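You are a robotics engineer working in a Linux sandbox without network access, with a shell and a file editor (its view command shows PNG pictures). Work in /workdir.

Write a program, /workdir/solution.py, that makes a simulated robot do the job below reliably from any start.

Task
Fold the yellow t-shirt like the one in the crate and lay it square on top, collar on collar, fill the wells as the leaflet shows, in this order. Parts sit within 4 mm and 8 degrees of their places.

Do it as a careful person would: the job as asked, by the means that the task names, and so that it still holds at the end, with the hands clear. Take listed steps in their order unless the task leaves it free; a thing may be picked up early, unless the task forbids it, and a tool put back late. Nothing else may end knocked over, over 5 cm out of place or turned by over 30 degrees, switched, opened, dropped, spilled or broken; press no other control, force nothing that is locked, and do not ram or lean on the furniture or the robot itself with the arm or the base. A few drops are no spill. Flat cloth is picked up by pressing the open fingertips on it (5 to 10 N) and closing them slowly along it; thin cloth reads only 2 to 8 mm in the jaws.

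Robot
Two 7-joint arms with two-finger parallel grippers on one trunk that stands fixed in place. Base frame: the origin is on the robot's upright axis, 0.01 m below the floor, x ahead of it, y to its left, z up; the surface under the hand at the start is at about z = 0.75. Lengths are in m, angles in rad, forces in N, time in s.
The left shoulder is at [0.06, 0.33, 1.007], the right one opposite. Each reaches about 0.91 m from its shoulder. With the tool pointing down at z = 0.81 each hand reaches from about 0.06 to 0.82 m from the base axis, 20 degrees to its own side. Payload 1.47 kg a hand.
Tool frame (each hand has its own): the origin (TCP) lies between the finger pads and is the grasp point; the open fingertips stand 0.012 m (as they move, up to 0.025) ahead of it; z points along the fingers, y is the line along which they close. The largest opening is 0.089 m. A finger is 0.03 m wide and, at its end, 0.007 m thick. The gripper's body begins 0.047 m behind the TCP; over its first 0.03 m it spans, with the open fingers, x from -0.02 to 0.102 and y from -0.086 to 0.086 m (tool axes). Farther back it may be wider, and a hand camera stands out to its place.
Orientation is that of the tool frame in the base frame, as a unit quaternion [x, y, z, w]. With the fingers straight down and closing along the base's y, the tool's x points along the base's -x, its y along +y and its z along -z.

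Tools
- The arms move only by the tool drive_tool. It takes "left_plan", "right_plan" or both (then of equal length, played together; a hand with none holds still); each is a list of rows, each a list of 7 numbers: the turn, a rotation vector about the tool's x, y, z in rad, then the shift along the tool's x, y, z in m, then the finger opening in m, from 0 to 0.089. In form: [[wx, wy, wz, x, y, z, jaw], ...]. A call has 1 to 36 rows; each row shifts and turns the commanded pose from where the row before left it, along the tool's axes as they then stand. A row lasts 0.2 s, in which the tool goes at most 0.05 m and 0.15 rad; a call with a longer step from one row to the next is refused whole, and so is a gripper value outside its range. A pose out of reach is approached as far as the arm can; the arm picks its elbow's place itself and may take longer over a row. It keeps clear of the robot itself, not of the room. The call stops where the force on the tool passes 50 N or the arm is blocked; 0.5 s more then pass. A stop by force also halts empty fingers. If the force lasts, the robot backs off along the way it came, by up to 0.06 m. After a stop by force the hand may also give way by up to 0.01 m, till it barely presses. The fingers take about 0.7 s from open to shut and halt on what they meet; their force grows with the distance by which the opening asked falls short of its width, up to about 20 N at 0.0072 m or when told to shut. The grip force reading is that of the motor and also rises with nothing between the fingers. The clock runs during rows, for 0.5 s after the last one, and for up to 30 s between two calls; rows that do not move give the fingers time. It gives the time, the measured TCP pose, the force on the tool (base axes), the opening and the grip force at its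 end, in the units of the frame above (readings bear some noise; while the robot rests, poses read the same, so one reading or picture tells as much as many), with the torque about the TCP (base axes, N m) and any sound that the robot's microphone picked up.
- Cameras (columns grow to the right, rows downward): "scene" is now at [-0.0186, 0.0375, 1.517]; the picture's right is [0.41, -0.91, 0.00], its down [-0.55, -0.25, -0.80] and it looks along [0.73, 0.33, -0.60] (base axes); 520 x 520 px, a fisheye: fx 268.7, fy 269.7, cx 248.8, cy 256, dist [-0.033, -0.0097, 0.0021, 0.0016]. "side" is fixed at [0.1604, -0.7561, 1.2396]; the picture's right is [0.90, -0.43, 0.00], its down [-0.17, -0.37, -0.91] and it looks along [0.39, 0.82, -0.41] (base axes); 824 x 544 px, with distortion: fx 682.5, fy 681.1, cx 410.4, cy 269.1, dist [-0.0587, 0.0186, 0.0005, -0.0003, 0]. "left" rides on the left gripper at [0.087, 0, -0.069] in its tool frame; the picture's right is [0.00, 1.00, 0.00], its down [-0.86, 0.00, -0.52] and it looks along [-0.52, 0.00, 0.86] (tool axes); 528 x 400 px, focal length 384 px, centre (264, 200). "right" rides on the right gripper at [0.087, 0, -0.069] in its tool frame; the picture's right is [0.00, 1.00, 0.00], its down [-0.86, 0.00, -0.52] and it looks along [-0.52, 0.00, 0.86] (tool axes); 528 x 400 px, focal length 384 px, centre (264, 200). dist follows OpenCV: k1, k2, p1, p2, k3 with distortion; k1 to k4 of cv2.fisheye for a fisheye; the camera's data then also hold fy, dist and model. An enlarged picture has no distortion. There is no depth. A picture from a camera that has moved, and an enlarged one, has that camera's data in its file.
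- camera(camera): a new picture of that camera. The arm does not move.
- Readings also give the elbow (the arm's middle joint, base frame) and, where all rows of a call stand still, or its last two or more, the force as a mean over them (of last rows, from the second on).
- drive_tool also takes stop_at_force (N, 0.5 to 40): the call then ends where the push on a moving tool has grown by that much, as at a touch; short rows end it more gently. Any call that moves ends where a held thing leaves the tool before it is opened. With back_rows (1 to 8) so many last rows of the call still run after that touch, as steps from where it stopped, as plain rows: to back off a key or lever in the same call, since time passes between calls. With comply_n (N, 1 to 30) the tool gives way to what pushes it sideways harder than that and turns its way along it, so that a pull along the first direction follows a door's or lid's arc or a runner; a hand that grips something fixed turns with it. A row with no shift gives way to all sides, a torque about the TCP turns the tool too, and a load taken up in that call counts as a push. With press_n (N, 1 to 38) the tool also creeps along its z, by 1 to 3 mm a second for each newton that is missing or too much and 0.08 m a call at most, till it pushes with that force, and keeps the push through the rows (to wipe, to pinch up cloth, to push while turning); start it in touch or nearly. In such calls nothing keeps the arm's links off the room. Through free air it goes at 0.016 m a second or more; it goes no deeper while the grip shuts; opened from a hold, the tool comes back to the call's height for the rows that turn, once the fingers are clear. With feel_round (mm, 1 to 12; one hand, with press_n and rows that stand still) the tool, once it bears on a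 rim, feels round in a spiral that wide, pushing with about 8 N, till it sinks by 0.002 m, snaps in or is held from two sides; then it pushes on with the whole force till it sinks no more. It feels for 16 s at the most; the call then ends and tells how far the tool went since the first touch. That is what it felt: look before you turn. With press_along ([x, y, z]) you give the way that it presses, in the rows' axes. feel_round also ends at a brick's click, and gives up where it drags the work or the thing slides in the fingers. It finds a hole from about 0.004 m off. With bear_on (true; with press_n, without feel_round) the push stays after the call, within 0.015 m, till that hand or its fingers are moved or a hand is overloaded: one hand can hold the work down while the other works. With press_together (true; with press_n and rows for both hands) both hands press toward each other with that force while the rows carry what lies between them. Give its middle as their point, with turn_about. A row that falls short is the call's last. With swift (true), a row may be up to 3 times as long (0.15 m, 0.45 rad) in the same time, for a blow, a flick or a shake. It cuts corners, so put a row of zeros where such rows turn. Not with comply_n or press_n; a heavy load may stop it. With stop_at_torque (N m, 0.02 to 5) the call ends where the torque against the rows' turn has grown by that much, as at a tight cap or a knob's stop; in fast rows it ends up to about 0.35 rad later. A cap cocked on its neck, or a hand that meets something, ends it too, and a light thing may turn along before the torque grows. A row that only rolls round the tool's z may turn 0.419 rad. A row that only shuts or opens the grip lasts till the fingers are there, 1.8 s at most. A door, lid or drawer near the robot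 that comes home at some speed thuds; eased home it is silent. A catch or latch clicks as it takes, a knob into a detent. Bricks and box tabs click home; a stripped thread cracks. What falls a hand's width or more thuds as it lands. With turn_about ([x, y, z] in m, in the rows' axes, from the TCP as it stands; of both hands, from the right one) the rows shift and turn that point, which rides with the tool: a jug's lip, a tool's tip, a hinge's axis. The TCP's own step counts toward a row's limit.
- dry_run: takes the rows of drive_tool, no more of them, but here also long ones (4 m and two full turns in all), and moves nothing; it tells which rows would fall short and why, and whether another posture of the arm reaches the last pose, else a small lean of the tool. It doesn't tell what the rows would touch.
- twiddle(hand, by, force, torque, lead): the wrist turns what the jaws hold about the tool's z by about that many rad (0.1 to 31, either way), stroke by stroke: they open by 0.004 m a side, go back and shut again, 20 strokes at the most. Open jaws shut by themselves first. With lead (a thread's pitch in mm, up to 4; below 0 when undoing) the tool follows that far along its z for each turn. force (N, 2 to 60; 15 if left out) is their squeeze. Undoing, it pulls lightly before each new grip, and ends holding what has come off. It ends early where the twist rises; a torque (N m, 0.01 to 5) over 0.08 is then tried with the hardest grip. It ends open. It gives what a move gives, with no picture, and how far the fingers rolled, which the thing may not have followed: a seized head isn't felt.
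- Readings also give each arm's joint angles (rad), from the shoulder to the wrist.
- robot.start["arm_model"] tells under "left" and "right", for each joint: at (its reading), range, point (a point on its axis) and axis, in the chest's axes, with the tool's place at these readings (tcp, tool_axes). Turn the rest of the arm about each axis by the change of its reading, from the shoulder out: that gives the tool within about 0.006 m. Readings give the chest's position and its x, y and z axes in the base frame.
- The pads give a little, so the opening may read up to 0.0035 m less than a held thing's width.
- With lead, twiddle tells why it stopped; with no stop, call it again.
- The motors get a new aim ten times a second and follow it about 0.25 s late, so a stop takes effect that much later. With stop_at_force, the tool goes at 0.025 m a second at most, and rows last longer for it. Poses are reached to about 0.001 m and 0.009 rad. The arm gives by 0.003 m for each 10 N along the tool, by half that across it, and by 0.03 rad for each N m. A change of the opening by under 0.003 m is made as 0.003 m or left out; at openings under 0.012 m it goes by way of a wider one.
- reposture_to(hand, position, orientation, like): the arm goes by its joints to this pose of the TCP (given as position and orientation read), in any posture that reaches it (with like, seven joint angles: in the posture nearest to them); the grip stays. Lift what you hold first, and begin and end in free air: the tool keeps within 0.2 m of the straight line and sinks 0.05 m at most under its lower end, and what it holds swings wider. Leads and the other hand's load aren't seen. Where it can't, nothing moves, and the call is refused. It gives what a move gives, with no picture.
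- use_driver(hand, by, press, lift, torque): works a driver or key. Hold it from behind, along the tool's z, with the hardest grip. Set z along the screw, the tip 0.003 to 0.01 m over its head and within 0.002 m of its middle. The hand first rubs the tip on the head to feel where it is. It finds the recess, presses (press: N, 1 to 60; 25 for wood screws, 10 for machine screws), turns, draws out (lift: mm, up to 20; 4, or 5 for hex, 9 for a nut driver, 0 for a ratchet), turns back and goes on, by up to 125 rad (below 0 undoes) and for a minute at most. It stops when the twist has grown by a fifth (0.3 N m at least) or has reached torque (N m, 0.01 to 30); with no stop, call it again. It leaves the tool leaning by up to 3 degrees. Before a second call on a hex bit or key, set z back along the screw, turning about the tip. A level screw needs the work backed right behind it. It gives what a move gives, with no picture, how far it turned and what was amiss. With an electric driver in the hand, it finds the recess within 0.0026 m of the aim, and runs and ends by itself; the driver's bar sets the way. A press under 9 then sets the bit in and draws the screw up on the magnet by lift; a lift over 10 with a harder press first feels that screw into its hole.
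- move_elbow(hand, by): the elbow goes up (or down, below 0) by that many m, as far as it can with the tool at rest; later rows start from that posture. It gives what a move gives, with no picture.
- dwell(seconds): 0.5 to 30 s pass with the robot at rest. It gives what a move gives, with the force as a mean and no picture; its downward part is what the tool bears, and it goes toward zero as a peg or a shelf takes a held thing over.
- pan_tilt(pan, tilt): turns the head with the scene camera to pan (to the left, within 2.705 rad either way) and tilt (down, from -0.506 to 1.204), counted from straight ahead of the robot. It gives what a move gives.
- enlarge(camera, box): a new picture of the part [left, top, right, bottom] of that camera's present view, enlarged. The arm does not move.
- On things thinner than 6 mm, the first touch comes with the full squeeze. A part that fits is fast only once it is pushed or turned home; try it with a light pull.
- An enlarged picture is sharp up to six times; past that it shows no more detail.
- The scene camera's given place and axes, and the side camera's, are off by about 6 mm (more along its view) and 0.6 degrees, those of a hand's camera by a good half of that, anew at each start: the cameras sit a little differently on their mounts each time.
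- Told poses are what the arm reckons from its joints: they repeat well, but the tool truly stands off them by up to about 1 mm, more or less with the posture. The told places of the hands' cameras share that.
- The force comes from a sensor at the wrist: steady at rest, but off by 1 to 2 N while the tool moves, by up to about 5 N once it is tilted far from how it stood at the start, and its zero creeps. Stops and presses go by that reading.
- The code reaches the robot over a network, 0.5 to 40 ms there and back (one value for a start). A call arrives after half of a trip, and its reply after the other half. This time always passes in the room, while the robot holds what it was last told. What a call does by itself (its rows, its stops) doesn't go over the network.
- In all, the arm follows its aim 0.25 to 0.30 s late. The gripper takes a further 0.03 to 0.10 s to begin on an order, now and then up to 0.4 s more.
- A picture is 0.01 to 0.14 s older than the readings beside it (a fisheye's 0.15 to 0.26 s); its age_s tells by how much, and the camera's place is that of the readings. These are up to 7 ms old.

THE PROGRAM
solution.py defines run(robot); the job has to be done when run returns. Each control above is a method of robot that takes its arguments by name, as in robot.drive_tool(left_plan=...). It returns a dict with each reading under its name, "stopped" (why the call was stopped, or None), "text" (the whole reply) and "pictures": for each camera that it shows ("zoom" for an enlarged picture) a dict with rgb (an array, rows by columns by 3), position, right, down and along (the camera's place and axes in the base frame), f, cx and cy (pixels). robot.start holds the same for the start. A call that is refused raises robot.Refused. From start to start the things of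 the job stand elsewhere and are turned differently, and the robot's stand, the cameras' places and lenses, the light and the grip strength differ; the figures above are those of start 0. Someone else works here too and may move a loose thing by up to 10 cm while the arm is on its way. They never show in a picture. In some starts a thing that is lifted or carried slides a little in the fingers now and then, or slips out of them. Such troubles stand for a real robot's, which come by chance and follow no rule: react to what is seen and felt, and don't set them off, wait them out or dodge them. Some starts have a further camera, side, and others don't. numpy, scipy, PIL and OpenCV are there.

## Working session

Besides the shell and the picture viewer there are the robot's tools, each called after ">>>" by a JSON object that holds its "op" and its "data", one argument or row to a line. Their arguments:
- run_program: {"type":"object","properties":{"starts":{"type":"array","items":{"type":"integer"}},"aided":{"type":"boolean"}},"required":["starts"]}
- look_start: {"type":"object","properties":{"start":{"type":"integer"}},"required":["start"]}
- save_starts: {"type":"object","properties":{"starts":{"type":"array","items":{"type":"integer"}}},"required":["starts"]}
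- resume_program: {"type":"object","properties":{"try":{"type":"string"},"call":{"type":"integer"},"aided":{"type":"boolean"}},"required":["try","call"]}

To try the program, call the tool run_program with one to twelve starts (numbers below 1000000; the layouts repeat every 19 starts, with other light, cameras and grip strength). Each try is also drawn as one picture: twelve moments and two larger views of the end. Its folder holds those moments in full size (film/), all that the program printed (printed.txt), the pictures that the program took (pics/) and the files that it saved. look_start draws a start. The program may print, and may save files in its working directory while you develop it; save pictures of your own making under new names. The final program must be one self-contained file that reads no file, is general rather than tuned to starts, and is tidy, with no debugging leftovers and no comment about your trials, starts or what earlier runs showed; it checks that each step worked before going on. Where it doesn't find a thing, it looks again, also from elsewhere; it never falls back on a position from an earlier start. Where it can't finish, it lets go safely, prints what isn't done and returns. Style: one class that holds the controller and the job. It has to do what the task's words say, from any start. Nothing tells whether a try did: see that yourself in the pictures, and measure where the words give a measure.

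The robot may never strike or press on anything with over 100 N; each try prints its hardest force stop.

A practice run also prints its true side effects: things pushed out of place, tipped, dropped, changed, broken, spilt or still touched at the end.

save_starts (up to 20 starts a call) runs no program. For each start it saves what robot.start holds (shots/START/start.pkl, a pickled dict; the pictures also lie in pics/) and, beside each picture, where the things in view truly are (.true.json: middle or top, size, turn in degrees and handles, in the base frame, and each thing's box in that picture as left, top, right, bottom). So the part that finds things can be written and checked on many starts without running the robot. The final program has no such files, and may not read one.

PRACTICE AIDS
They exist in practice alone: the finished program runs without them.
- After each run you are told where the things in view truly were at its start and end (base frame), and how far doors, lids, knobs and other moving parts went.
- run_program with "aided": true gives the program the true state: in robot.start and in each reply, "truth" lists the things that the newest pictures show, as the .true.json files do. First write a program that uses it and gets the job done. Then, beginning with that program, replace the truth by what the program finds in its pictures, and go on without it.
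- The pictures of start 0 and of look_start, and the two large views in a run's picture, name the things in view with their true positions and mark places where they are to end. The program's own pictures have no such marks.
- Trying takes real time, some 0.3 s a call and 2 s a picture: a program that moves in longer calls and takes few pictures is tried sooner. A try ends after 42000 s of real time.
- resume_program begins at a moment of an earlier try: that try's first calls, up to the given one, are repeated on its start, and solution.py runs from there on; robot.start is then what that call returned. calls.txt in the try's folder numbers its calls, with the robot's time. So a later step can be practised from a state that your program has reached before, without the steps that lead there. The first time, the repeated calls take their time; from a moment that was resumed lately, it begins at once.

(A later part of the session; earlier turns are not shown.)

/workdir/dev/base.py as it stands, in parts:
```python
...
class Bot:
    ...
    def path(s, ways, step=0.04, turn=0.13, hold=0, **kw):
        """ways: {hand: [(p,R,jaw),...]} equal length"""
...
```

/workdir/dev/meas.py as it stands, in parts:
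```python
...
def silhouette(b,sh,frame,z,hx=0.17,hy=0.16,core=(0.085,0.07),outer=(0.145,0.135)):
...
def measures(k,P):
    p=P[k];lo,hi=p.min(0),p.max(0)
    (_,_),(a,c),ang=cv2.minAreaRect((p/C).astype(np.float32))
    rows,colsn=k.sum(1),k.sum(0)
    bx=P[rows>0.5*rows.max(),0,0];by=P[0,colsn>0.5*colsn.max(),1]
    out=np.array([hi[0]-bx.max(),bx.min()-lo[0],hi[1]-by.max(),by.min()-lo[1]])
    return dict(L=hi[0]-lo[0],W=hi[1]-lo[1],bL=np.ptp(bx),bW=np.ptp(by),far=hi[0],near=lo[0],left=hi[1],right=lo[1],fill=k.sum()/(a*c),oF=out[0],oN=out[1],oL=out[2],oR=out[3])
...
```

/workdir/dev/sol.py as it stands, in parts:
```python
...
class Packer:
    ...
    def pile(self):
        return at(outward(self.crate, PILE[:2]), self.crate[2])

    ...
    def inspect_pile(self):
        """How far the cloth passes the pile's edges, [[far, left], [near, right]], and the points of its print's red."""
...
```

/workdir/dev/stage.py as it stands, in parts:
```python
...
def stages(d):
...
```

View /workdir/tmp/a.png

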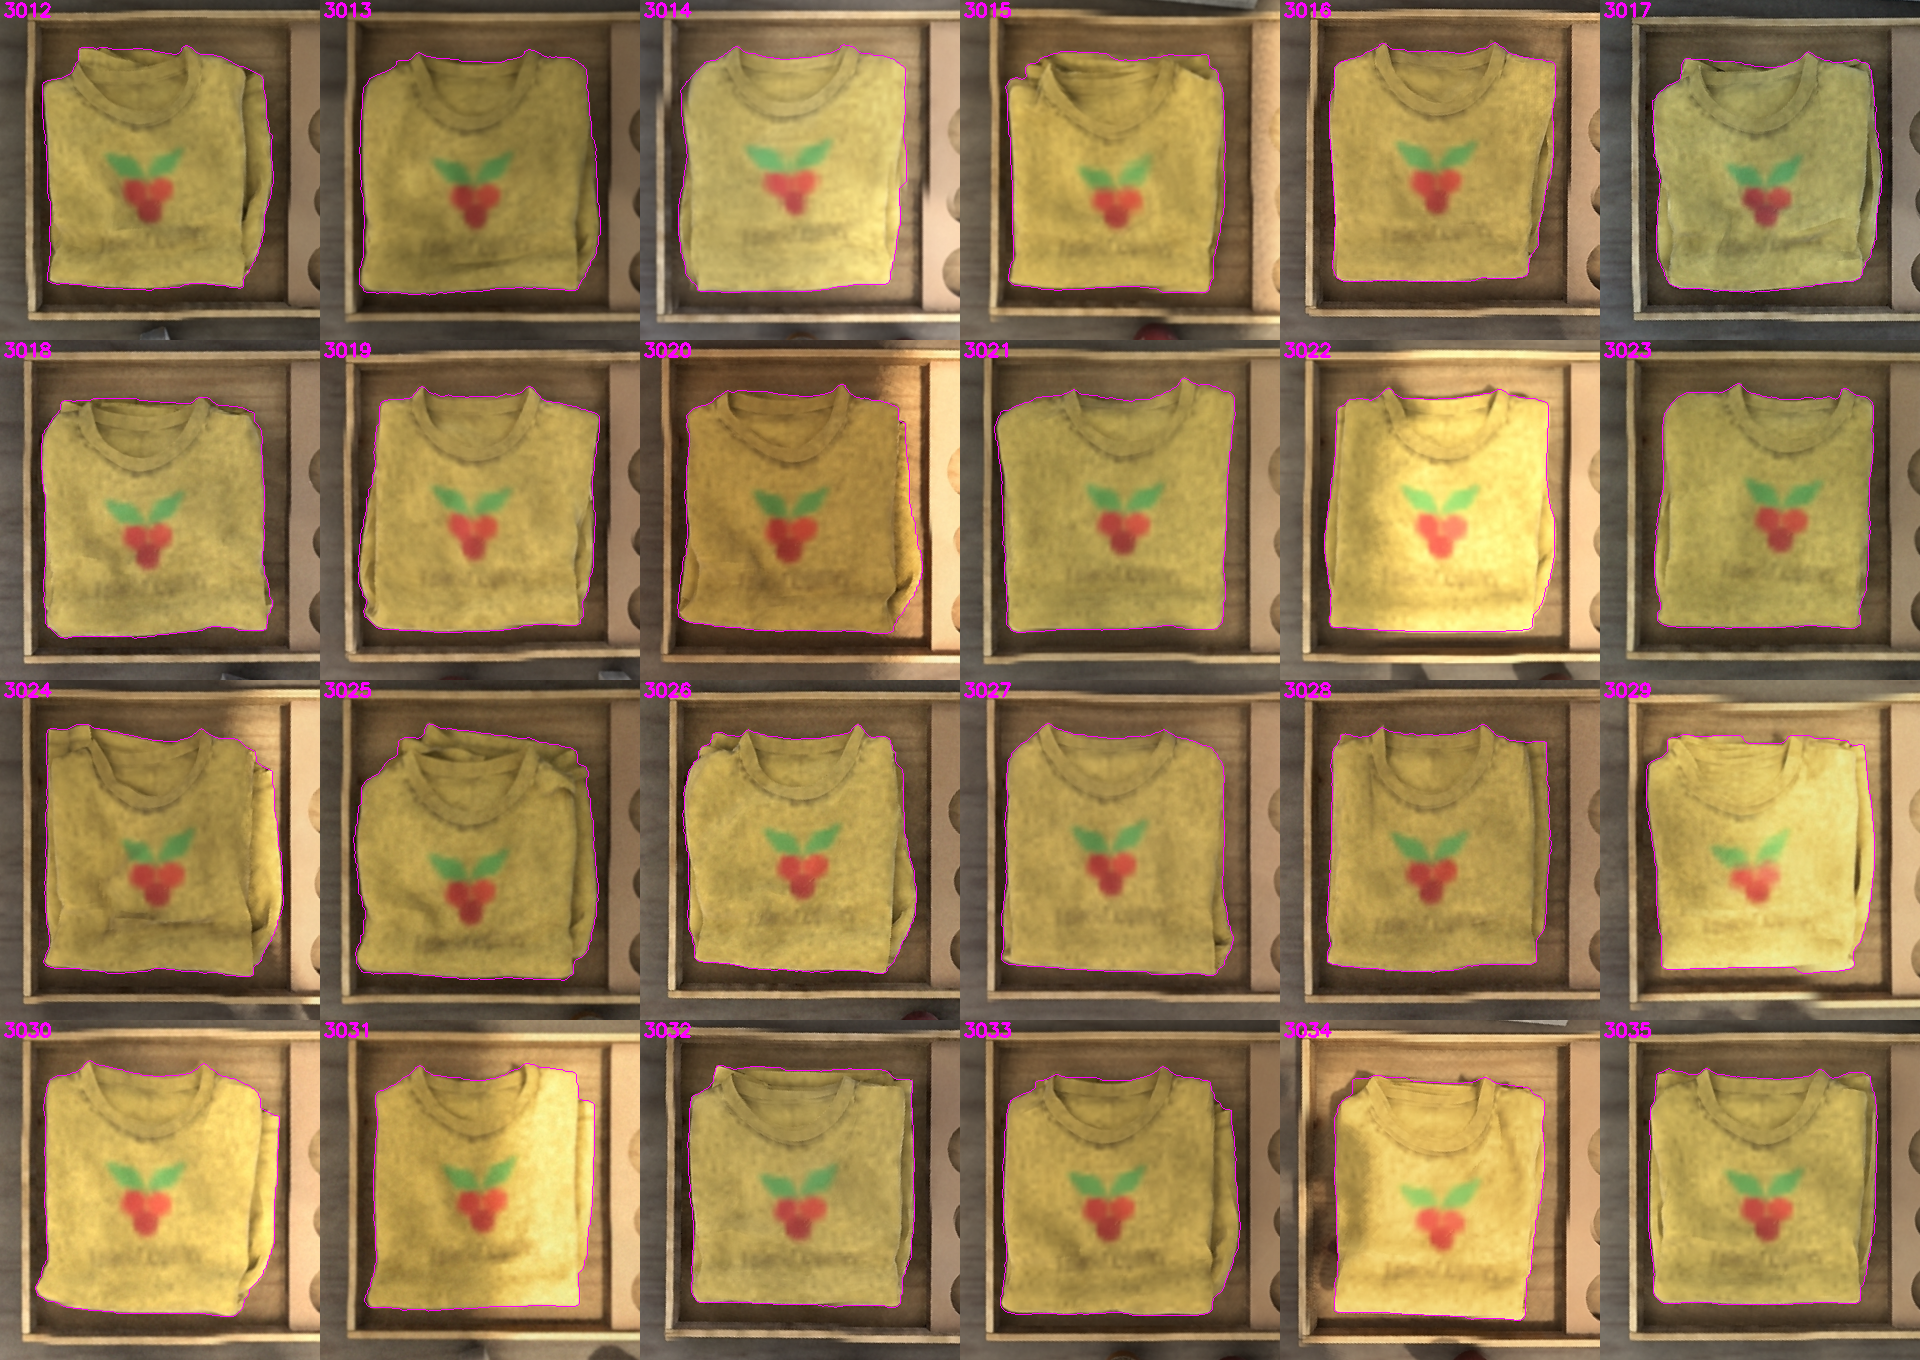

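```bash
cd /workdir; python dev/meas.py '047_*,051_*,052_*' 6; ls runs | cut -d_ -f1 | sort | uniq -c | tr '\n' ' '; grep -n "def next_fold" -A16 runs/047_start2000/solution.py; cat dev/d8.py; cat dev/hooks.py; cat mk.sh
```

```text
          L     W    bL    bW   far  near  left right  fill    oF    oN    oL    oR    sW s-.15 s-.05  s.03   s.1   s.2    pL    pW
 2000   246   216   235   203   128  -118   105  -111   946     8     3     9     4   183   173   189   185   159   139   223   198
 2001   247   245   229   234   127  -120   130  -115   897    16     2     2     9   207   175   201   211   215   171   233   224
 2002   250   218   227   214   134  -116   101  -117   896    23     0     1     3   176   162   180   174   170   146   222   194
 2003   254   243   231   223   126  -128   111  -132   881    14     9     8    12   202   188   196   206   204   166   234   213
 2004   240   243   228   229   122  -118   118  -125   901    11     1     6     8   195   194   196   198   194   150   219   210
 2005   244   227   228   214   123  -121   104  -123   906    11     5     2    11   182   176   188   174   168   148   244   203
 2006   251   249   233   240   127  -124   121  -128   894    15     3     6     3   210   172   196   214   220   174   243   226
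 2007   247   251   228   224   130  -117   123  -128   856    13     6     9    18   206   183   198   212   212   162   236   228
 2009   242   212   227   203   128  -114   107  -105   905    13     2     5     4   167   169   171   167   141   103   222   177
 2010   237   208   224   199   121  -116   102  -106   920    10     3     5     4   186   178   192   168   166   144   219   192
 2000   244   224   232   215   129  -115   106  -118   906     9     3     4     5   188   176   192   192   168   142   241   205
 2006   245   229   230   218   125  -120   107  -122   906    13     2     4     7   188   181   187   195   183   145   224   205
 2012   248   227   234   217   124  -124   114  -113   919    11     3     4     6   190   176   192   198   174   162   237   211
 2013   248   241   228   229   123  -125   120  -121   898    14     6     4     8   194   182   194   204   192   154   233   208
 2015   255   230   231   216   132  -123   119  -111   896    21     3     8     6   198   184   198   200   194   166   223   211
 2017   248   232   229   213   122  -126   111  -121   873    13     6     4    15   199   190   202   204   180   148   239   212
 2033   244   236   231   222   119  -125   107  -129   895    12     1     4    10   198   190   194   200   196   156   229   201
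 2035   244   234   237   226   120  -124   123  -111   935     4     3     3     5   198   179   198   207   182   159   226   215
 6074   242   233   229   215   125  -117   104  -129   912    11     2     6    12   194   176   186   200   200   172   228   206
 3000   254   251   234   232   129  -125   128  -123   876    14     6     9    10   193   178   194   198   178   158   219   220
 3001   246   237   231   224   123  -123   125  -112   910    12     3     4     9   201   188   206   204   178   156   236   206
 3002   249   230   241   216   131  -118   118  -112   925     4     4     9     5   188   178   188   194   178   150   228   200
 3003   239   225   233   213   115  -124   105  -120   931     3     3     5     7   189   172   190   190   182   158   223   202
 3004   242   232   228   217   122  -120   116  -116   912     9     5     7     8   196   176   196   206   190   150   223   212
 3005   238   226   229   217   118  -120   107  -119   931     7     2     2     7   192   182   184   200   192   152   235   204
      1 002       1 003       3 004      12 005      12 006      12 007      12 008      12 009      12 010      12 011      12 012      12 013      12 014       1 015       6 016      10 017      12 020       4 021      12 022      12 023       1 024      12 025      12 026       1 027       1 028      12 029       1 030       1 031       1 032       1 033      10 034      12 035       8 036      12 038      11 043      12 044      12 045      12 046      12 047       1 048       1 049      12 051      12 052       1 053       1 054       1 055       1 056       1 057       1 058       4 059      12 060      12 061 1393:    def next_fold(self, frame, shirt, side, first):
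1394-        """Start and end of the next fold of one side of the shirt, whose points are given with that side toward +y,
1395-        and whether it is the sleeve's. None once the side is straight."""
1396-        reach = self.fold_depth(frame[1], side) - outward(frame, [0, side * 0.165])[0]
1397-        (x, edge), hem = shirt[np.argmax(shirt @ [0.05, 1])], shirt[np.argmax(shirt @ [1, 1]), 0]
1398-        sleeve = not first and x < -0.25 and edge > 0.16
1399-        if sleeve:
1400-            x, end = shirt[np.argmax(shirt @ [-0.3, 1]), 0] + 0.035, (-0.304, -0.035 + 0.006 * side)
1401-        elif edge + 0.05 * x > 0.105:
1402-            x = min(hem - 0.025, reach, hem if first else x)
1403-            end = min(x - (hem + 0.005) * (x > hem - 0.06) - 0.015 * first, reach - 0.015), 0.044
1404-        else:
1405-            return None
1406-        return np.array([(x, shirt[abs(shirt[:, 0] - x) < 0.006, 1].max() - 0.008), end]), sleeve
1407-
1408-    def fold_sides(self, frame):
1409-        """Fold in the hem's corner, the sleeve and whatever else lies too far out, on one side and then on the other.

def run(robot):
    b = Dev(robot)
    b.V = dict(rounds=9, tries=2, mid=(0.06, 0.07)[START % 2])
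    b.note(b.V)
    b.run()

import os, pickle, time, traceback, sys
START = int(os.getcwd().split('start')[-1].split('_')[0]) if 'start' in os.getcwd() else -1
class Dev(Packer):
    V = {}; count = 0; t0 = time.time()
    def snap(self, name):
        r = self.robot.camera(camera='scene'); self.count += 1
        cv2.imwrite('c%02d_%s.png' % (self.count, name), r['pictures']['scene']['rgb'][..., ::-1])
        self.tell(name, r)
        if name == 'mid': self.dump(name)
    def tell(self, name, r):
        for t in r.get('truth') or []:
            if t['name'] == 'yellow t-shirt':
                self.keys = self.local(t['own_corners'] + [t['neck']])
                self.note('TRUE', name, '%.0fmin' % ((time.time() - self.t0) / 60), np.round(1000 * self.keys).astype(int).tolist(), t['lies_open'], 'top', t['top_z'] - self.origin[2])
                if name == 'end': self.note('BOXTRUE', np.round(1000 * inward(self.pile(), self.local(t['corners'] + [t['neck']])[:, :2])).astype(int).tolist())
    def dump(self, name):
        pickle.dump({k: v for k, v in self.__dict__.items() if k not in ('robot', 'bench', 'last')}, open('o%02d_%s.pkl' % (self.count, name), 'wb'))
    def restore(self, f):
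        self.__dict__.update(pickle.load(open('/workdir/runs/' + f, 'rb')))
        self.model = self.model or pickle.load(open('/workdir/shots/0/start.pkl', 'rb'))['arm_model']
    def end(self, name='end'):
        self.count += 1; self.tell(name, self.robot.camera(camera=self.shots[0]['hand'])); self.dump(name)
    def observe(self, *a, **k):
        P = super().observe(*a, **k); self.end('obs')
        return P
    def trouble(self):
        print('   AT', [(f.name, f.lineno) for f in traceback.extract_tb(sys.exc_info()[2])]); self.snap('trouble')
        for t in self.robot.camera(camera='right').get('truth', []) + self.robot.camera(camera='left').get('truth', []):
            if t['name'] in self.parts and norm(self.local(t['centre'])[:2] - self.parts[t['name']][:2]) > 0.004: self.note('MOVED', t['name'], self.local(t['centre']), self.parts[t['name']], t['tilt'])
    def work(self):
        try: super().work()
        except Exception: print('   AT', [(f.name, f.lineno) for f in traceback.extract_tb(sys.exc_info()[2])]); self.snap('trouble'); raise
cd /workdir; cat src/[0-9]*.py > dev/sol.py; cat dev/sol.py "$@" > solution.py; python3 -c "import solution"Traceback (most recent call last):
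  File "/workdir/dev/meas.py", line 36, in <module>
    for nm,x in(('s-.15',-0.15),('s-.05',-0.05),('s.03',0.03),('s.1',0.1),('s.2',0.2)): M[nm]=np.ptp(q[abs(q[:,0]-x)<0.004,1])
                                                                                              ~~~~~~^^^^^^^^^^^^^^^^^^^^^^^^^^
    return _methods._ptp(a, axis=axis, out=out, **kwargs)
           ~~~~~~~~~~~~~^^^^^^^^^^^^^^^^^^^^^^^^^^^^^^^^^
    umr_maximum(a, axis, None, out, keepdims),
    ~~~~~~~~~~~^^^^^^^^^^^^^^^^^^^^^^^^^^^^^^
ValueError: zero-size array to reduction operation maximum which has no identity
```

View /workdir/tmp/a.png

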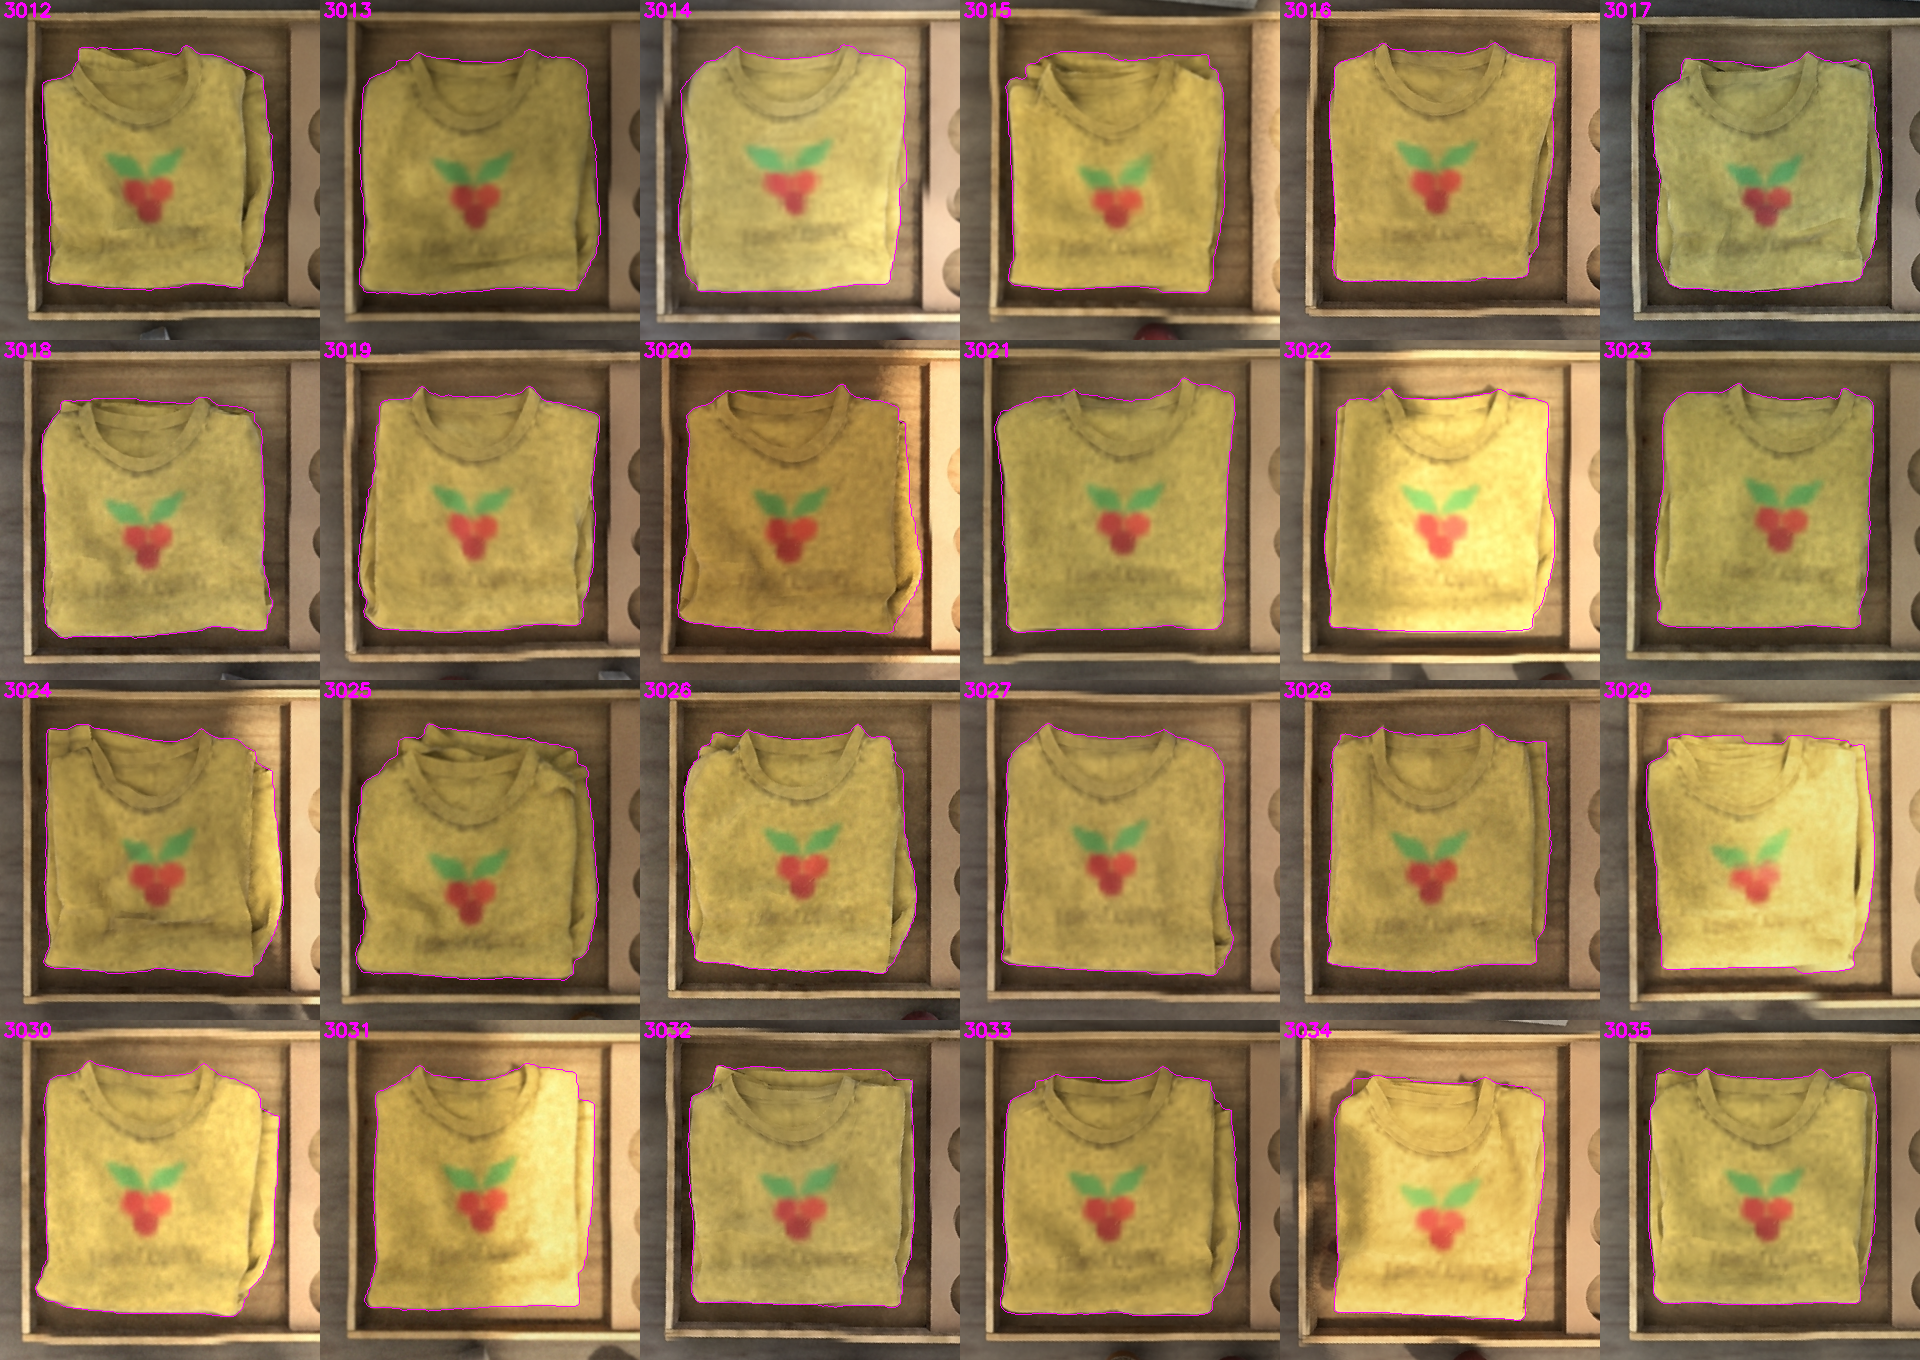

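```bash
cd /workdir && python dev/stage.py '047_start2000,047_start2002,047_start2009,047_start2010,047_start2005,061_start3034' 2; grep -n "V\.\|V\[" src/*.py | head -20; cat dev/strip.py; cat dev/tail.py; sed -n '/def trouble/,$p' dev/hooks.py | tail -5; cat dev/ed.py
```

```text
src/45_cloth.py:29:                press_n=self.V.get('press', 6), press_along=way[1].inv().apply(-UP).tolist(), **options)
src/45_cloth.py:218:        for _ in range(self.V.get('rounds', 16)):
src/45_cloth.py:270:            end = min(x - (hem + 0.005) * (x > hem - 0.06) - 0.015 * first, reach - 0.015), np.interp(edge, (0.12, 0.15), (self.V.get('mid', 0.065), 0.044))
src/45_cloth.py:395:                       for back, z in self.V.get('off', ((0.006, 0.015), (0.012, 0.018), (0.014, 0.024), (0.02, 0.05), (0.02, 0.1)))] for h in HANDS}, 0.03)
src/60_job.py:107:        self.persist(self.pack_shirt, tries=self.V.get('tries', 4))
import re,glob,ast
s=''.join(open(f).read() for f in sorted(glob.glob('/workdir/src/[0-9]*.py')))
s=re.sub(r"    def note\(self.*\n.*\n\n","",s)
s=re.sub(r"(?m)^ +self\.(note|snap|end|trouble)\(.*\)\n","",s)
while 'self.V.get(' in s:
    i=s.index('self.V.get(');j=i+11;d=1
    while d: d+={'(':1,')':-1}.get(s[j],0);j+=1
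    s=s[:i]+s[i+11:j-1].split(', ',1)[1]+s[j:]
s=s.replace("Refused as e:","Refused:")
s=re.sub(r"\n*(?=^(def|class) )","\n\n\n",s,flags=re.M)
s=re.sub(r"\n{4,}","\n\n\n",s).rstrip()+"\n\n\ndef run(robot):\n    Packer(robot).run()\n"
assert 'self.V' not in s and 'note(' not in s
t=ast.parse(s)
for f in ast.walk(t):
    if isinstance(f,ast.FunctionDef):
        if len(re.findall(r'\b'+f.name+r'\b',s))<2 and f.name!='__init__': print('unused def',f.name)
        st={n.id for n in ast.walk(f) if isinstance(n,ast.Name) and isinstance(n.ctx,ast.Store)}|{a.arg for a in f.args.args}
        un=st-{n.id for n in ast.walk(f) if isinstance(n,ast.Name) and isinstance(n.ctx,ast.Load)}-{'_'}
        if un: print('unused',f.name,un)
open('/workdir/solution.py','w').write(s);print(s.count('\n'),'lines, widest',max(map(len,s.split('\n'))))
_run = run
def run(robot):
    import sys, traceback
    out = sys.stdout
    sys.stdout = open('log.txt', 'w')
    try:
        _run(robot)
    except Exception:
        traceback.print_exc(file=sys.stdout); print(repr(sys.exc_info()[1]), file=out)
    finally:
        sys.stdout.close(); sys.stdout = out
        for t in self.robot.camera(camera='right').get('truth', []) + self.robot.camera(camera='left').get('truth', []):
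            if t['name'] in self.parts and norm(self.local(t['centre'])[:2] - self.parts[t['name']][:2]) > 0.004: self.note('MOVED', t['name'], self.local(t['centre']), self.parts[t['name']], t['tilt'])
    def work(self):
        try: super().work()
        except Exception: print('   AT', [(f.name, f.lineno) for f in traceback.extract_tb(sys.exc_info()[2])]); self.snap('trouble'); raise
def sub(f,*pairs):
    s=open('/workdir/'+f).read()
    for a,b in pairs:
        assert a in s,(f,a)
        s=s.replace(a,b)
    open('/workdir/'+f,'w').write(s)
def put(f,a,b,new):
    s=open('/workdir/'+f).read();i=s.index(a);j=s.index(b,i+1) if b else len(s)
    open('/workdir/'+f,'w').write(s[:i]+new+s[j:])
```

View /workdir/tmp/a.png

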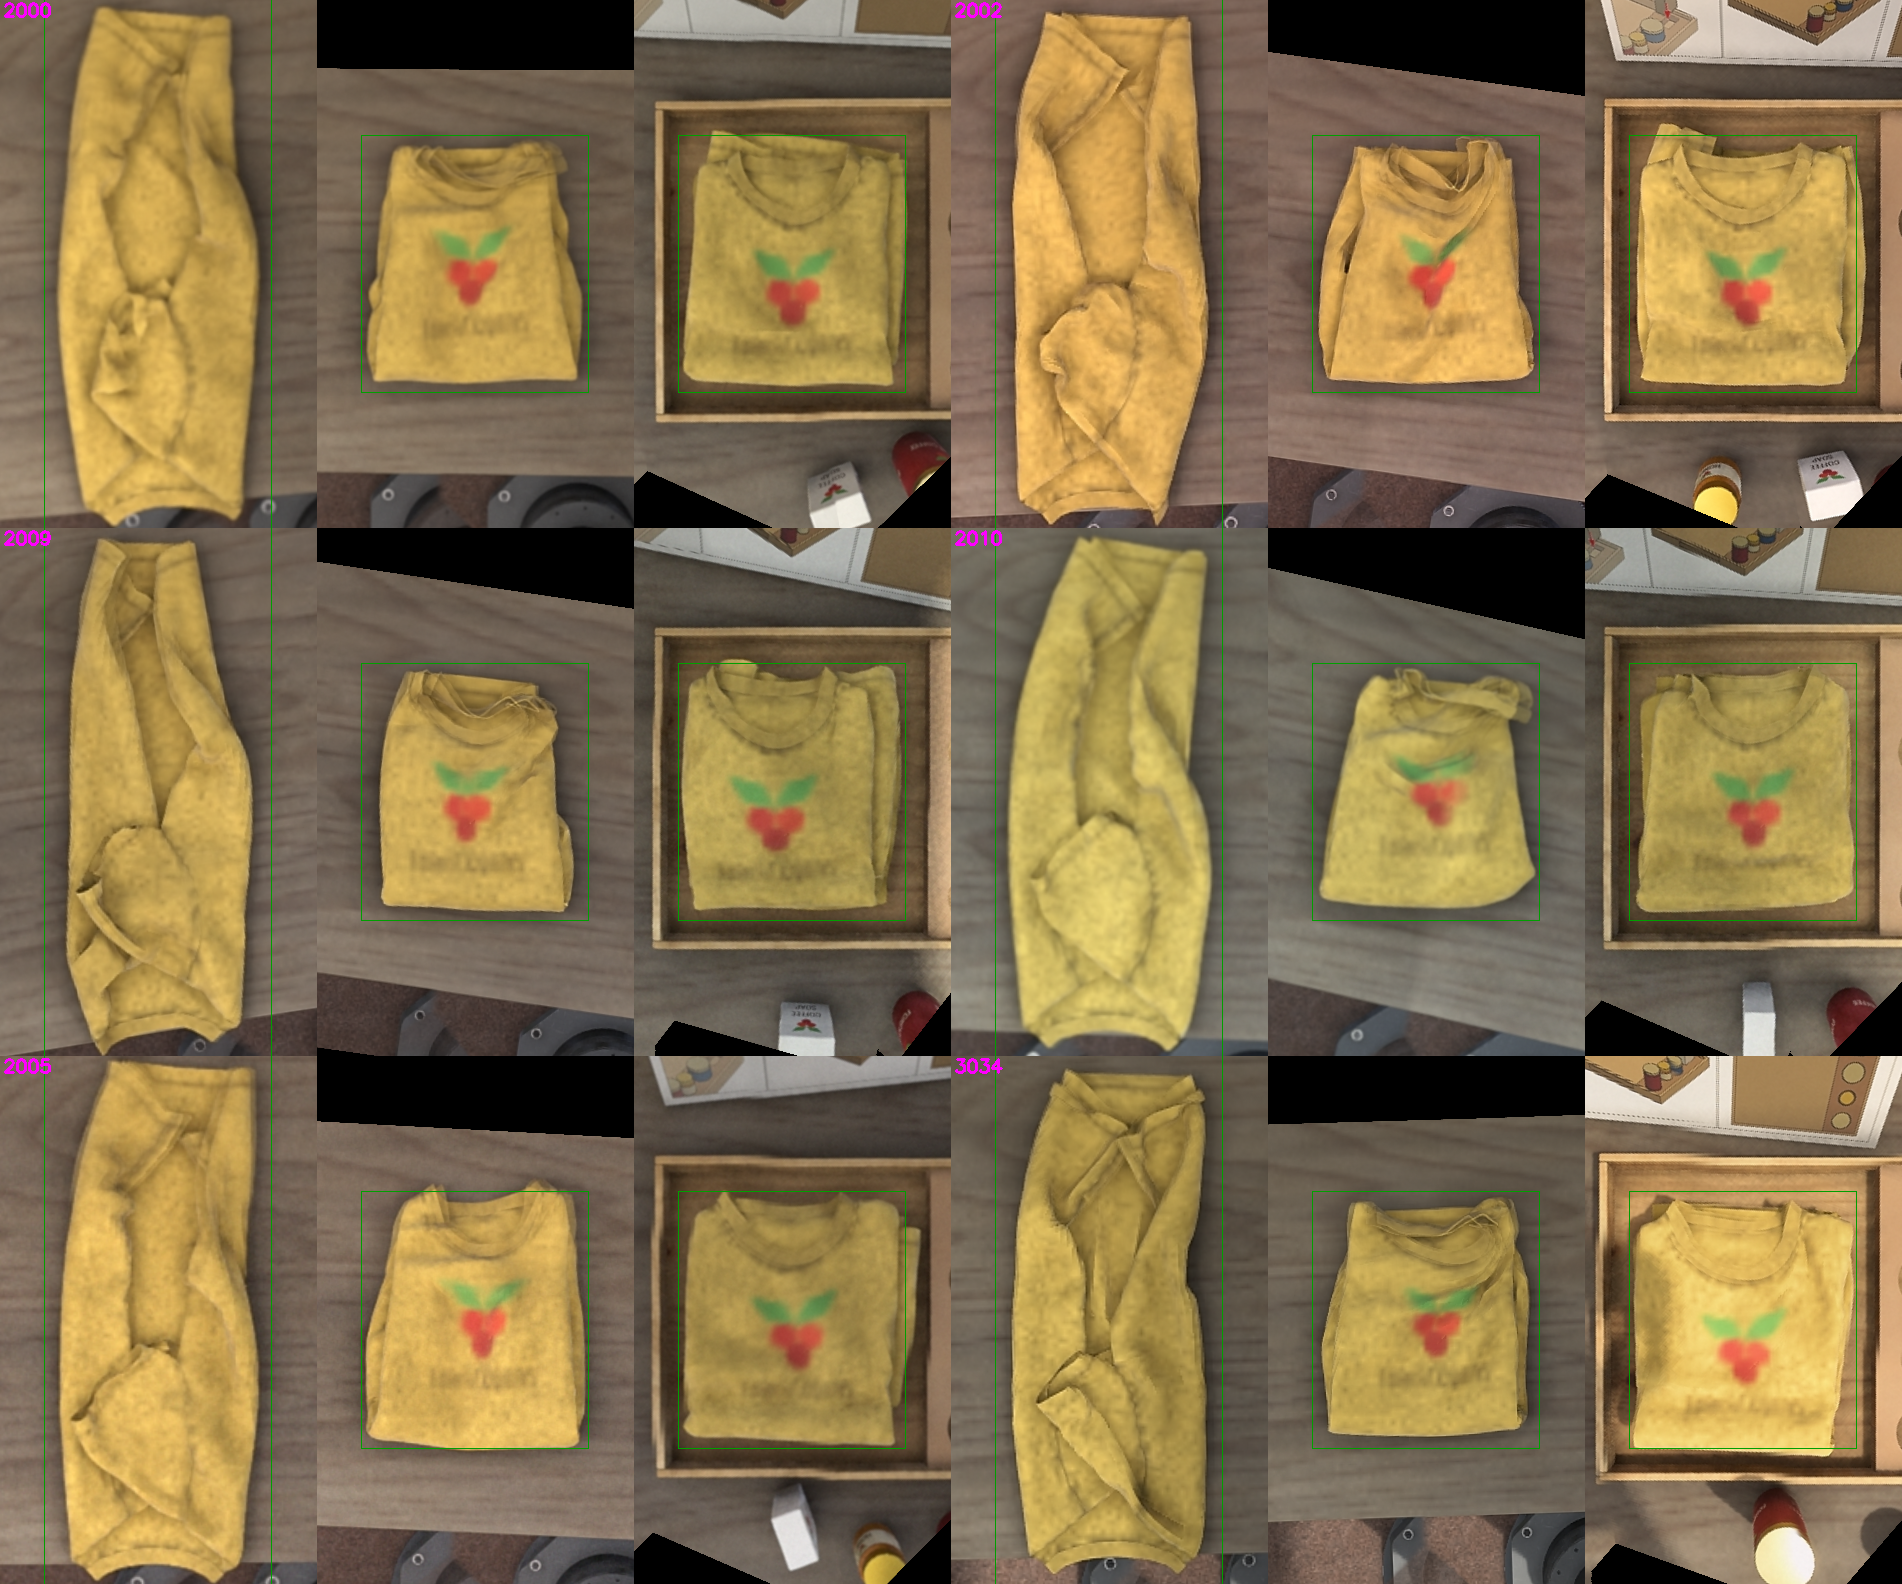

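```bash
cd /workdir && python dev/stage.py '060_start3013,060_start3020,060_start3021,061_start3025,061_start3030' 1 6
```

```text
(no output)
```

View /workdir/tmp/a.png

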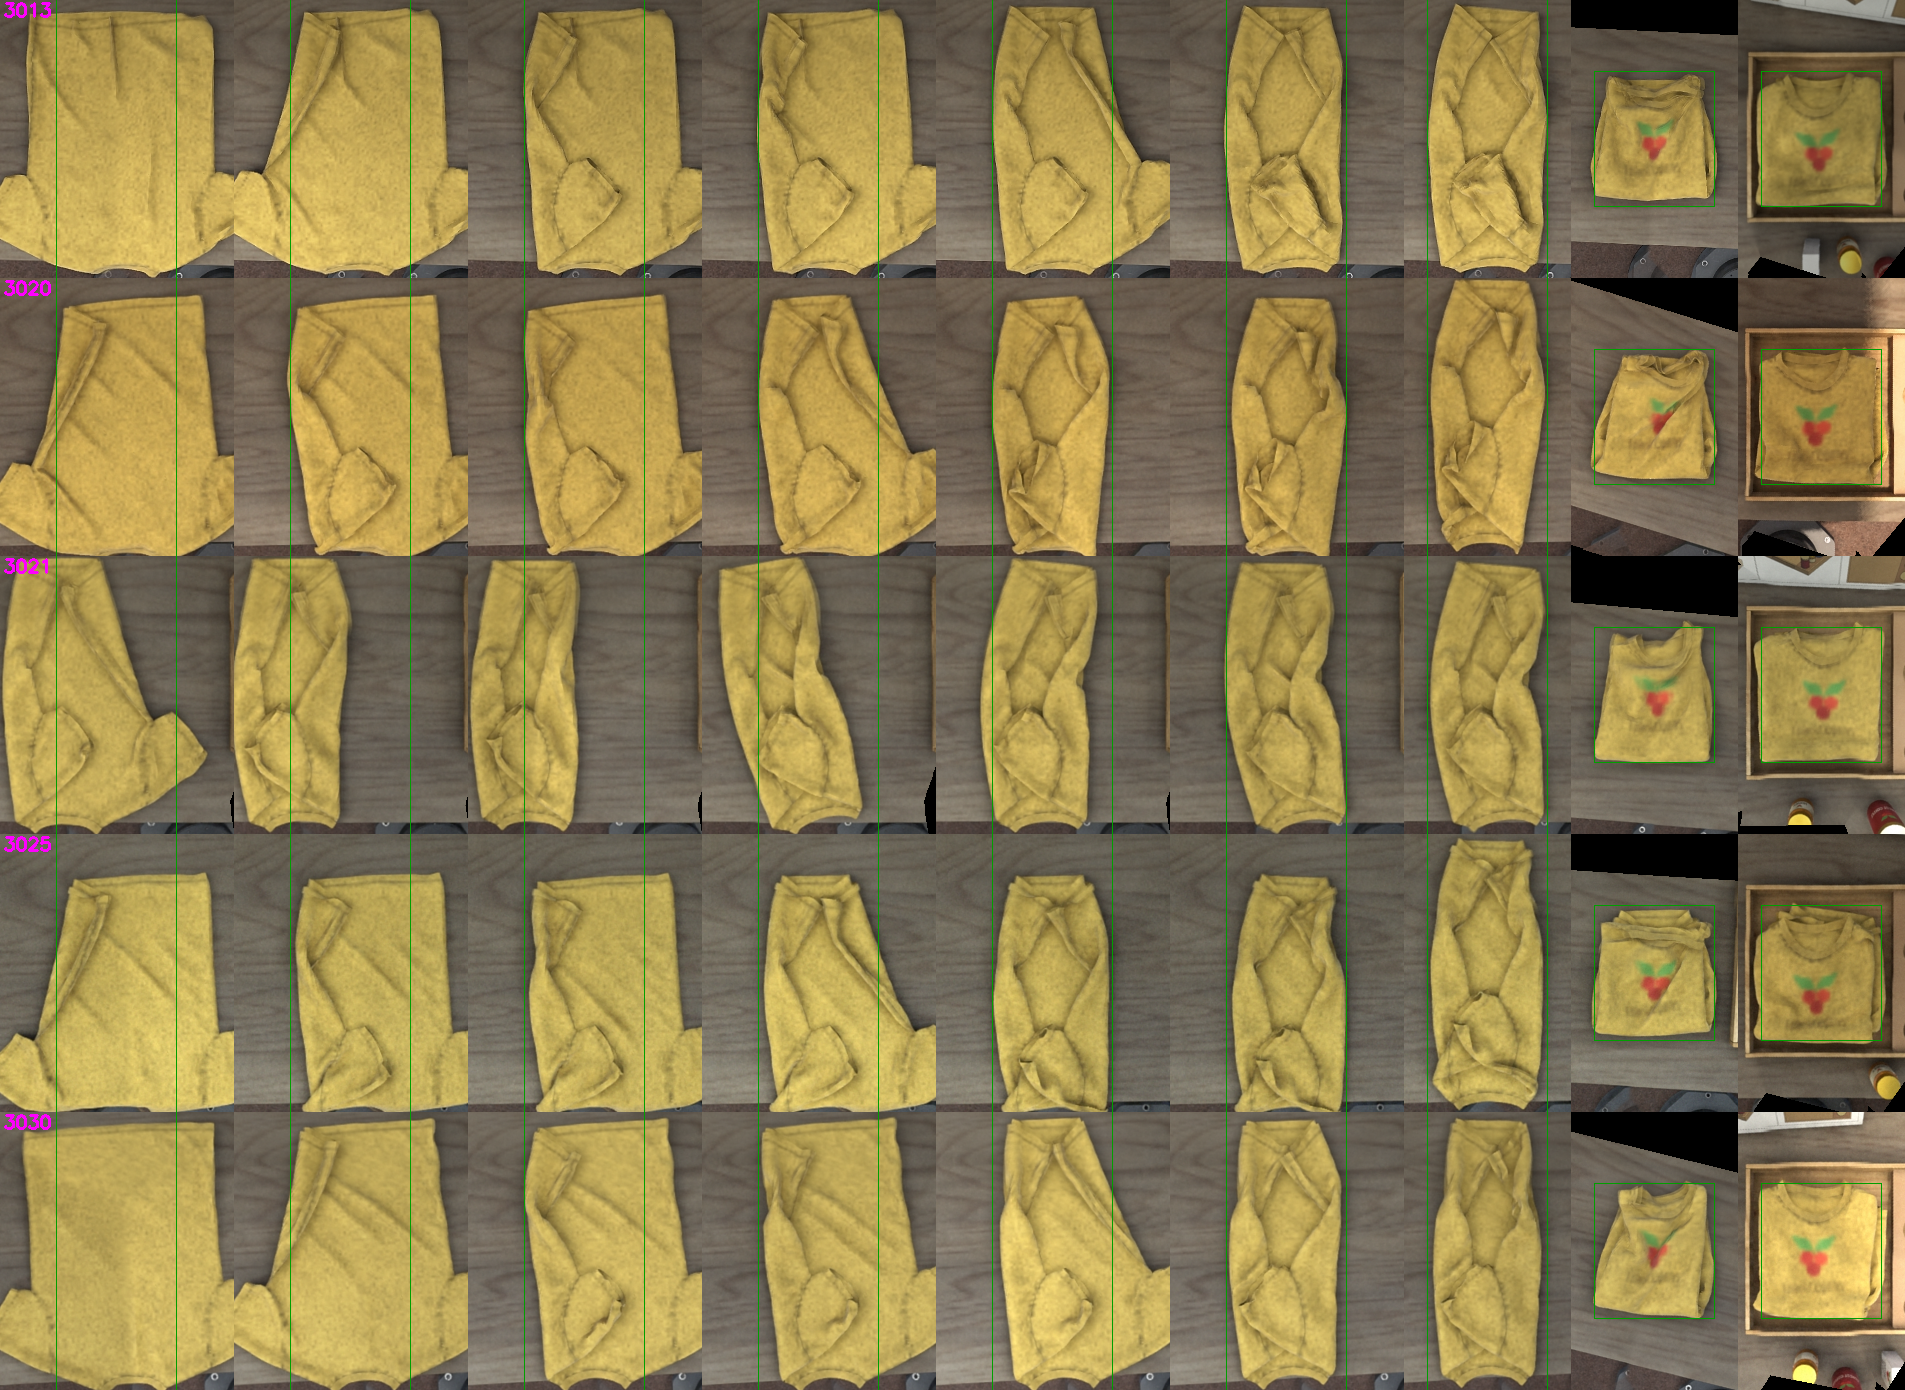

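```bash
cd /workdir && sed -n '/def next_fold/,/def near_corners/p' src/45_cloth.py; sed -n '/def check_pile/,$p' src/45_cloth.py; for s in 2000 2013 2033; do grep -E "FOLD|STRIP|OVER|mid" runs/051_start$s/log.txt | cut -c1-160; done; sed -n '/def work/,$p' src/60_job.py
```

```text
    def next_fold(self, frame, shirt, side, count):
        """Start and end of the next fold, after so many, of one side of the shirt, whose points are given with that side
        toward +y, and whether it is the sleeve's. None once the side is straight."""
        reach = self.fold_depth(frame[1], side) - outward(frame, [0, side * 0.165])[0]
        (x, edge), hem, first = shirt[np.argmax(shirt @ [0.05, 1])], shirt[np.argmax(shirt @ [1, 1]), 0], count == 0
        sleeve = not first and x < -0.25 and edge > 0.16
        self.note('EDGE', side, count, x, edge)
        if sleeve:
            x, end = shirt[np.argmax(shirt @ [-0.3, 1]), 0] + 0.035, (-0.304, -0.035 + 0.006 * side)
        elif edge + 0.05 * x > (0.092 if count == 2 else 0.105):
            x = min(hem - 0.025, reach, hem if first else x)
            end = min(x - (hem + 0.005) * (x > hem - 0.06) - 0.015 * first, reach - 0.015), np.interp(edge, (0.12, 0.15), (self.V.get('mid', 0.065), 0.044))
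        else:
            return None
        return np.array([(x, shirt[abs(shirt[:, 0] - x) < 0.006, 1].max() - 0.008), end]), sleeve

    def fold_sides(self, frame):
        """Fold in the hem's corner, the sleeve and whatever else lies too far out, on one side and then on the other.
        The opposite edge tells how far the shirt's middle line has crept meanwhile."""
        def flank(side):
            x, y = inward(frame, self.bench[self.cloth]).T
            return side * np.array([np.max(side * y * (abs(x - row) < 0.01)) for row in rows])

        rows, creep = np.linspace(-0.24, -0.04, 5), np.zeros(5)
        for side in (1, -1):
            opposite = flank(-side) - creep
            for n in range(5):
                x, y = inward(frame, self.bench[self.cloth]).T
                fold = self.next_fold(frame, np.stack([x, side * (y - np.interp(x, rows, creep))], 1), side, n)
                if fold is None:
                    break
                (x, y), sleeve = fold[0].T, fold[1]
                self.fold_over(*outward(frame, np.stack([x, side * y + np.interp(x, rows, creep)], 1)), sleeve)
                self.observe((0.24, frame[1]))
                creep = np.clip(flank(-side) - opposite, -0.035, 0.035)
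        if frame[0] < HEM - 0.024:
            y = self.box(self.bench[self.cloth])[0][1]
            goal = np.array([min(HEM - 0.1, max(self.depth(h, y, 0.86) for h in HANDS)), y])
            self.slide_cloth(goal - (HEM - frame[0]) * FAR, goal)
            self.observe((0.24, y))
        length, width = self.box(self.bench[self.cloth])[1]
        self.note('STRIP', length, width)
        if length < 0.42 or not 0.16 < width < 0.25:
            raise RuntimeError('the sides have not folded straight')

    def near_corners(self, inset, depth):
    def check_pile(self):
        """Check that the shirt keeps to the pile's edges, with its print in the middle."""
        over, berries = self.inspect_pile()
        self.end()
        if over.max() > 0.025 or over.sum(0).max() > 0.03 or len(berries) < BERRIES / 3 or abs(np.median(berries[:, 1])) > 0.035:
            raise RuntimeError('the shirt does not lie square on the other')
[0] {'rounds': 9, 'tries': 2, 'mid': 0.06}
[449] STRIP 0.468 0.186
[577] OVER [-0.001  -0.0025 -0.011   0.0015] 0.0015 [-0.02   0.006]
[752] RECOVER 1.134 right [-0.2269 -0.0519 -0.9725] [ 0.9195 -0.1277 -0.3717] [ 0.1284 -0.0178  0.9916] [ 0.05 -0.4   0.  ]
[0] {'rounds': 9, 'tries': 2, 'mid': 0.07}
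[494] STRIP 0.4705 0.1933
[652] OVER [-0.005  -0.0005 -0.005   0.0075] 0.0015 [-0.026 -0.006]
[0] {'rounds': 9, 'tries': 2, 'mid': 0.07}
[439] STRIP 0.4733 0.1891
[614] OVER [-0.001  -0.0045 -0.011   0.0135] 0.0016 [-0.028 -0.014]
    def work(self):
        self.persist(self.survey, tries=3)
        self.plan_bench()
        self.persist(self.make_room, tries=8)
        self.persist(self.pack_shirt, tries=self.V.get('tries', 4))
        self.bring_crate(self.berths['fill'])
        self.persist(self.fill_wells, tries=14)

    def run(self):
        for step in self.work, self.withdraw, self.return_crate, self.withdraw:
            try:
                step()
            except (RuntimeError, self.robot.Refused) as trouble:
                print('Stopped:', trouble)
        missing = [name for name in ('shirt', *PARTS) if name not in self.done]
        print('Not packed: ' + ', '.join(missing) if missing else 'The crate is packed.')
```

```bash
cd /workdir && cat > dev/insp.py <<'E'
"""insp.py RUNGLOB : the program's own pile measure beside the careful one"""
import sys
sys.path.insert(0,'/workdir/dev')
from meas import *
D=[]
for pat in sys.argv[1].split(','):
  for d in sorted(glob.glob('/workdir/runs/'+pat)):
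    st=stages(d)
    if not st: continue
    b,obs,pk,sh=st;it=iter(sh)
    im,k,P=silhouette(b,sh,b.pile(),0.036);M=measures(k,P)
    b.look=lambda *a,**k: next(it)
    over,ber=b.inspect_pile()
    D.append(1000*(over.sum(0)-[M['L']-0.244,M['W']-0.215]))
    print(d[-4:],np.round(1000*over.ravel()),np.round(1000*over.sum(0)),'careful',round(1000*M['L'])-244,round(1000*M['W'])-215,'berries',len(ber),np.round(1000*np.median(ber,0)))
print(np.mean(D,0),np.std(D,0))
E
python dev/insp.py '060_*,061_*,052_*'; grep -n "honey\|drive" runs/061_start3027/calls.txt | head -3; head -5 runs/061_start3027/calls.txt
```

```text
2:2 6.0 s drive_tool
3:3 7.6 s drive_tool
4:4 8.3 s drive_tool
1 3.5 s reposture_to
2 6.0 s drive_tool
3 7.6 s drive_tool
4 8.3 s drive_tool
5 8.3 s cameraTraceback (most recent call last):
  File "/workdir/dev/insp.py", line 13, in <module>
    over,ber=b.inspect_pile()
             ~~~~~~~~~~~~~~^^
  File "/workdir/dev/sol.py", line 1099, in inspect_pile
    self.note('OVER', over.ravel(), len(berries) * CELL ** 2, np.median(berries, 0))
    ~~~~~~~~~^^^^^^^^^^^^^^^^^^^^^^^^^^^^^^^^^^^^^^^^^^^^^^^^^^^^^^^^^^^^^^^^^^^^^^^
  File "/workdir/dev/sol.py", line 176, in note
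    print('[%.0f]' % self.last['time'], *[np.round(w, 4) if isinstance(w, (np.ndarray, float, np.floating)) else w for w in words], flush=True)
                     ~~~~~~~~~^^^^^^^^
KeyError: 'time'
```

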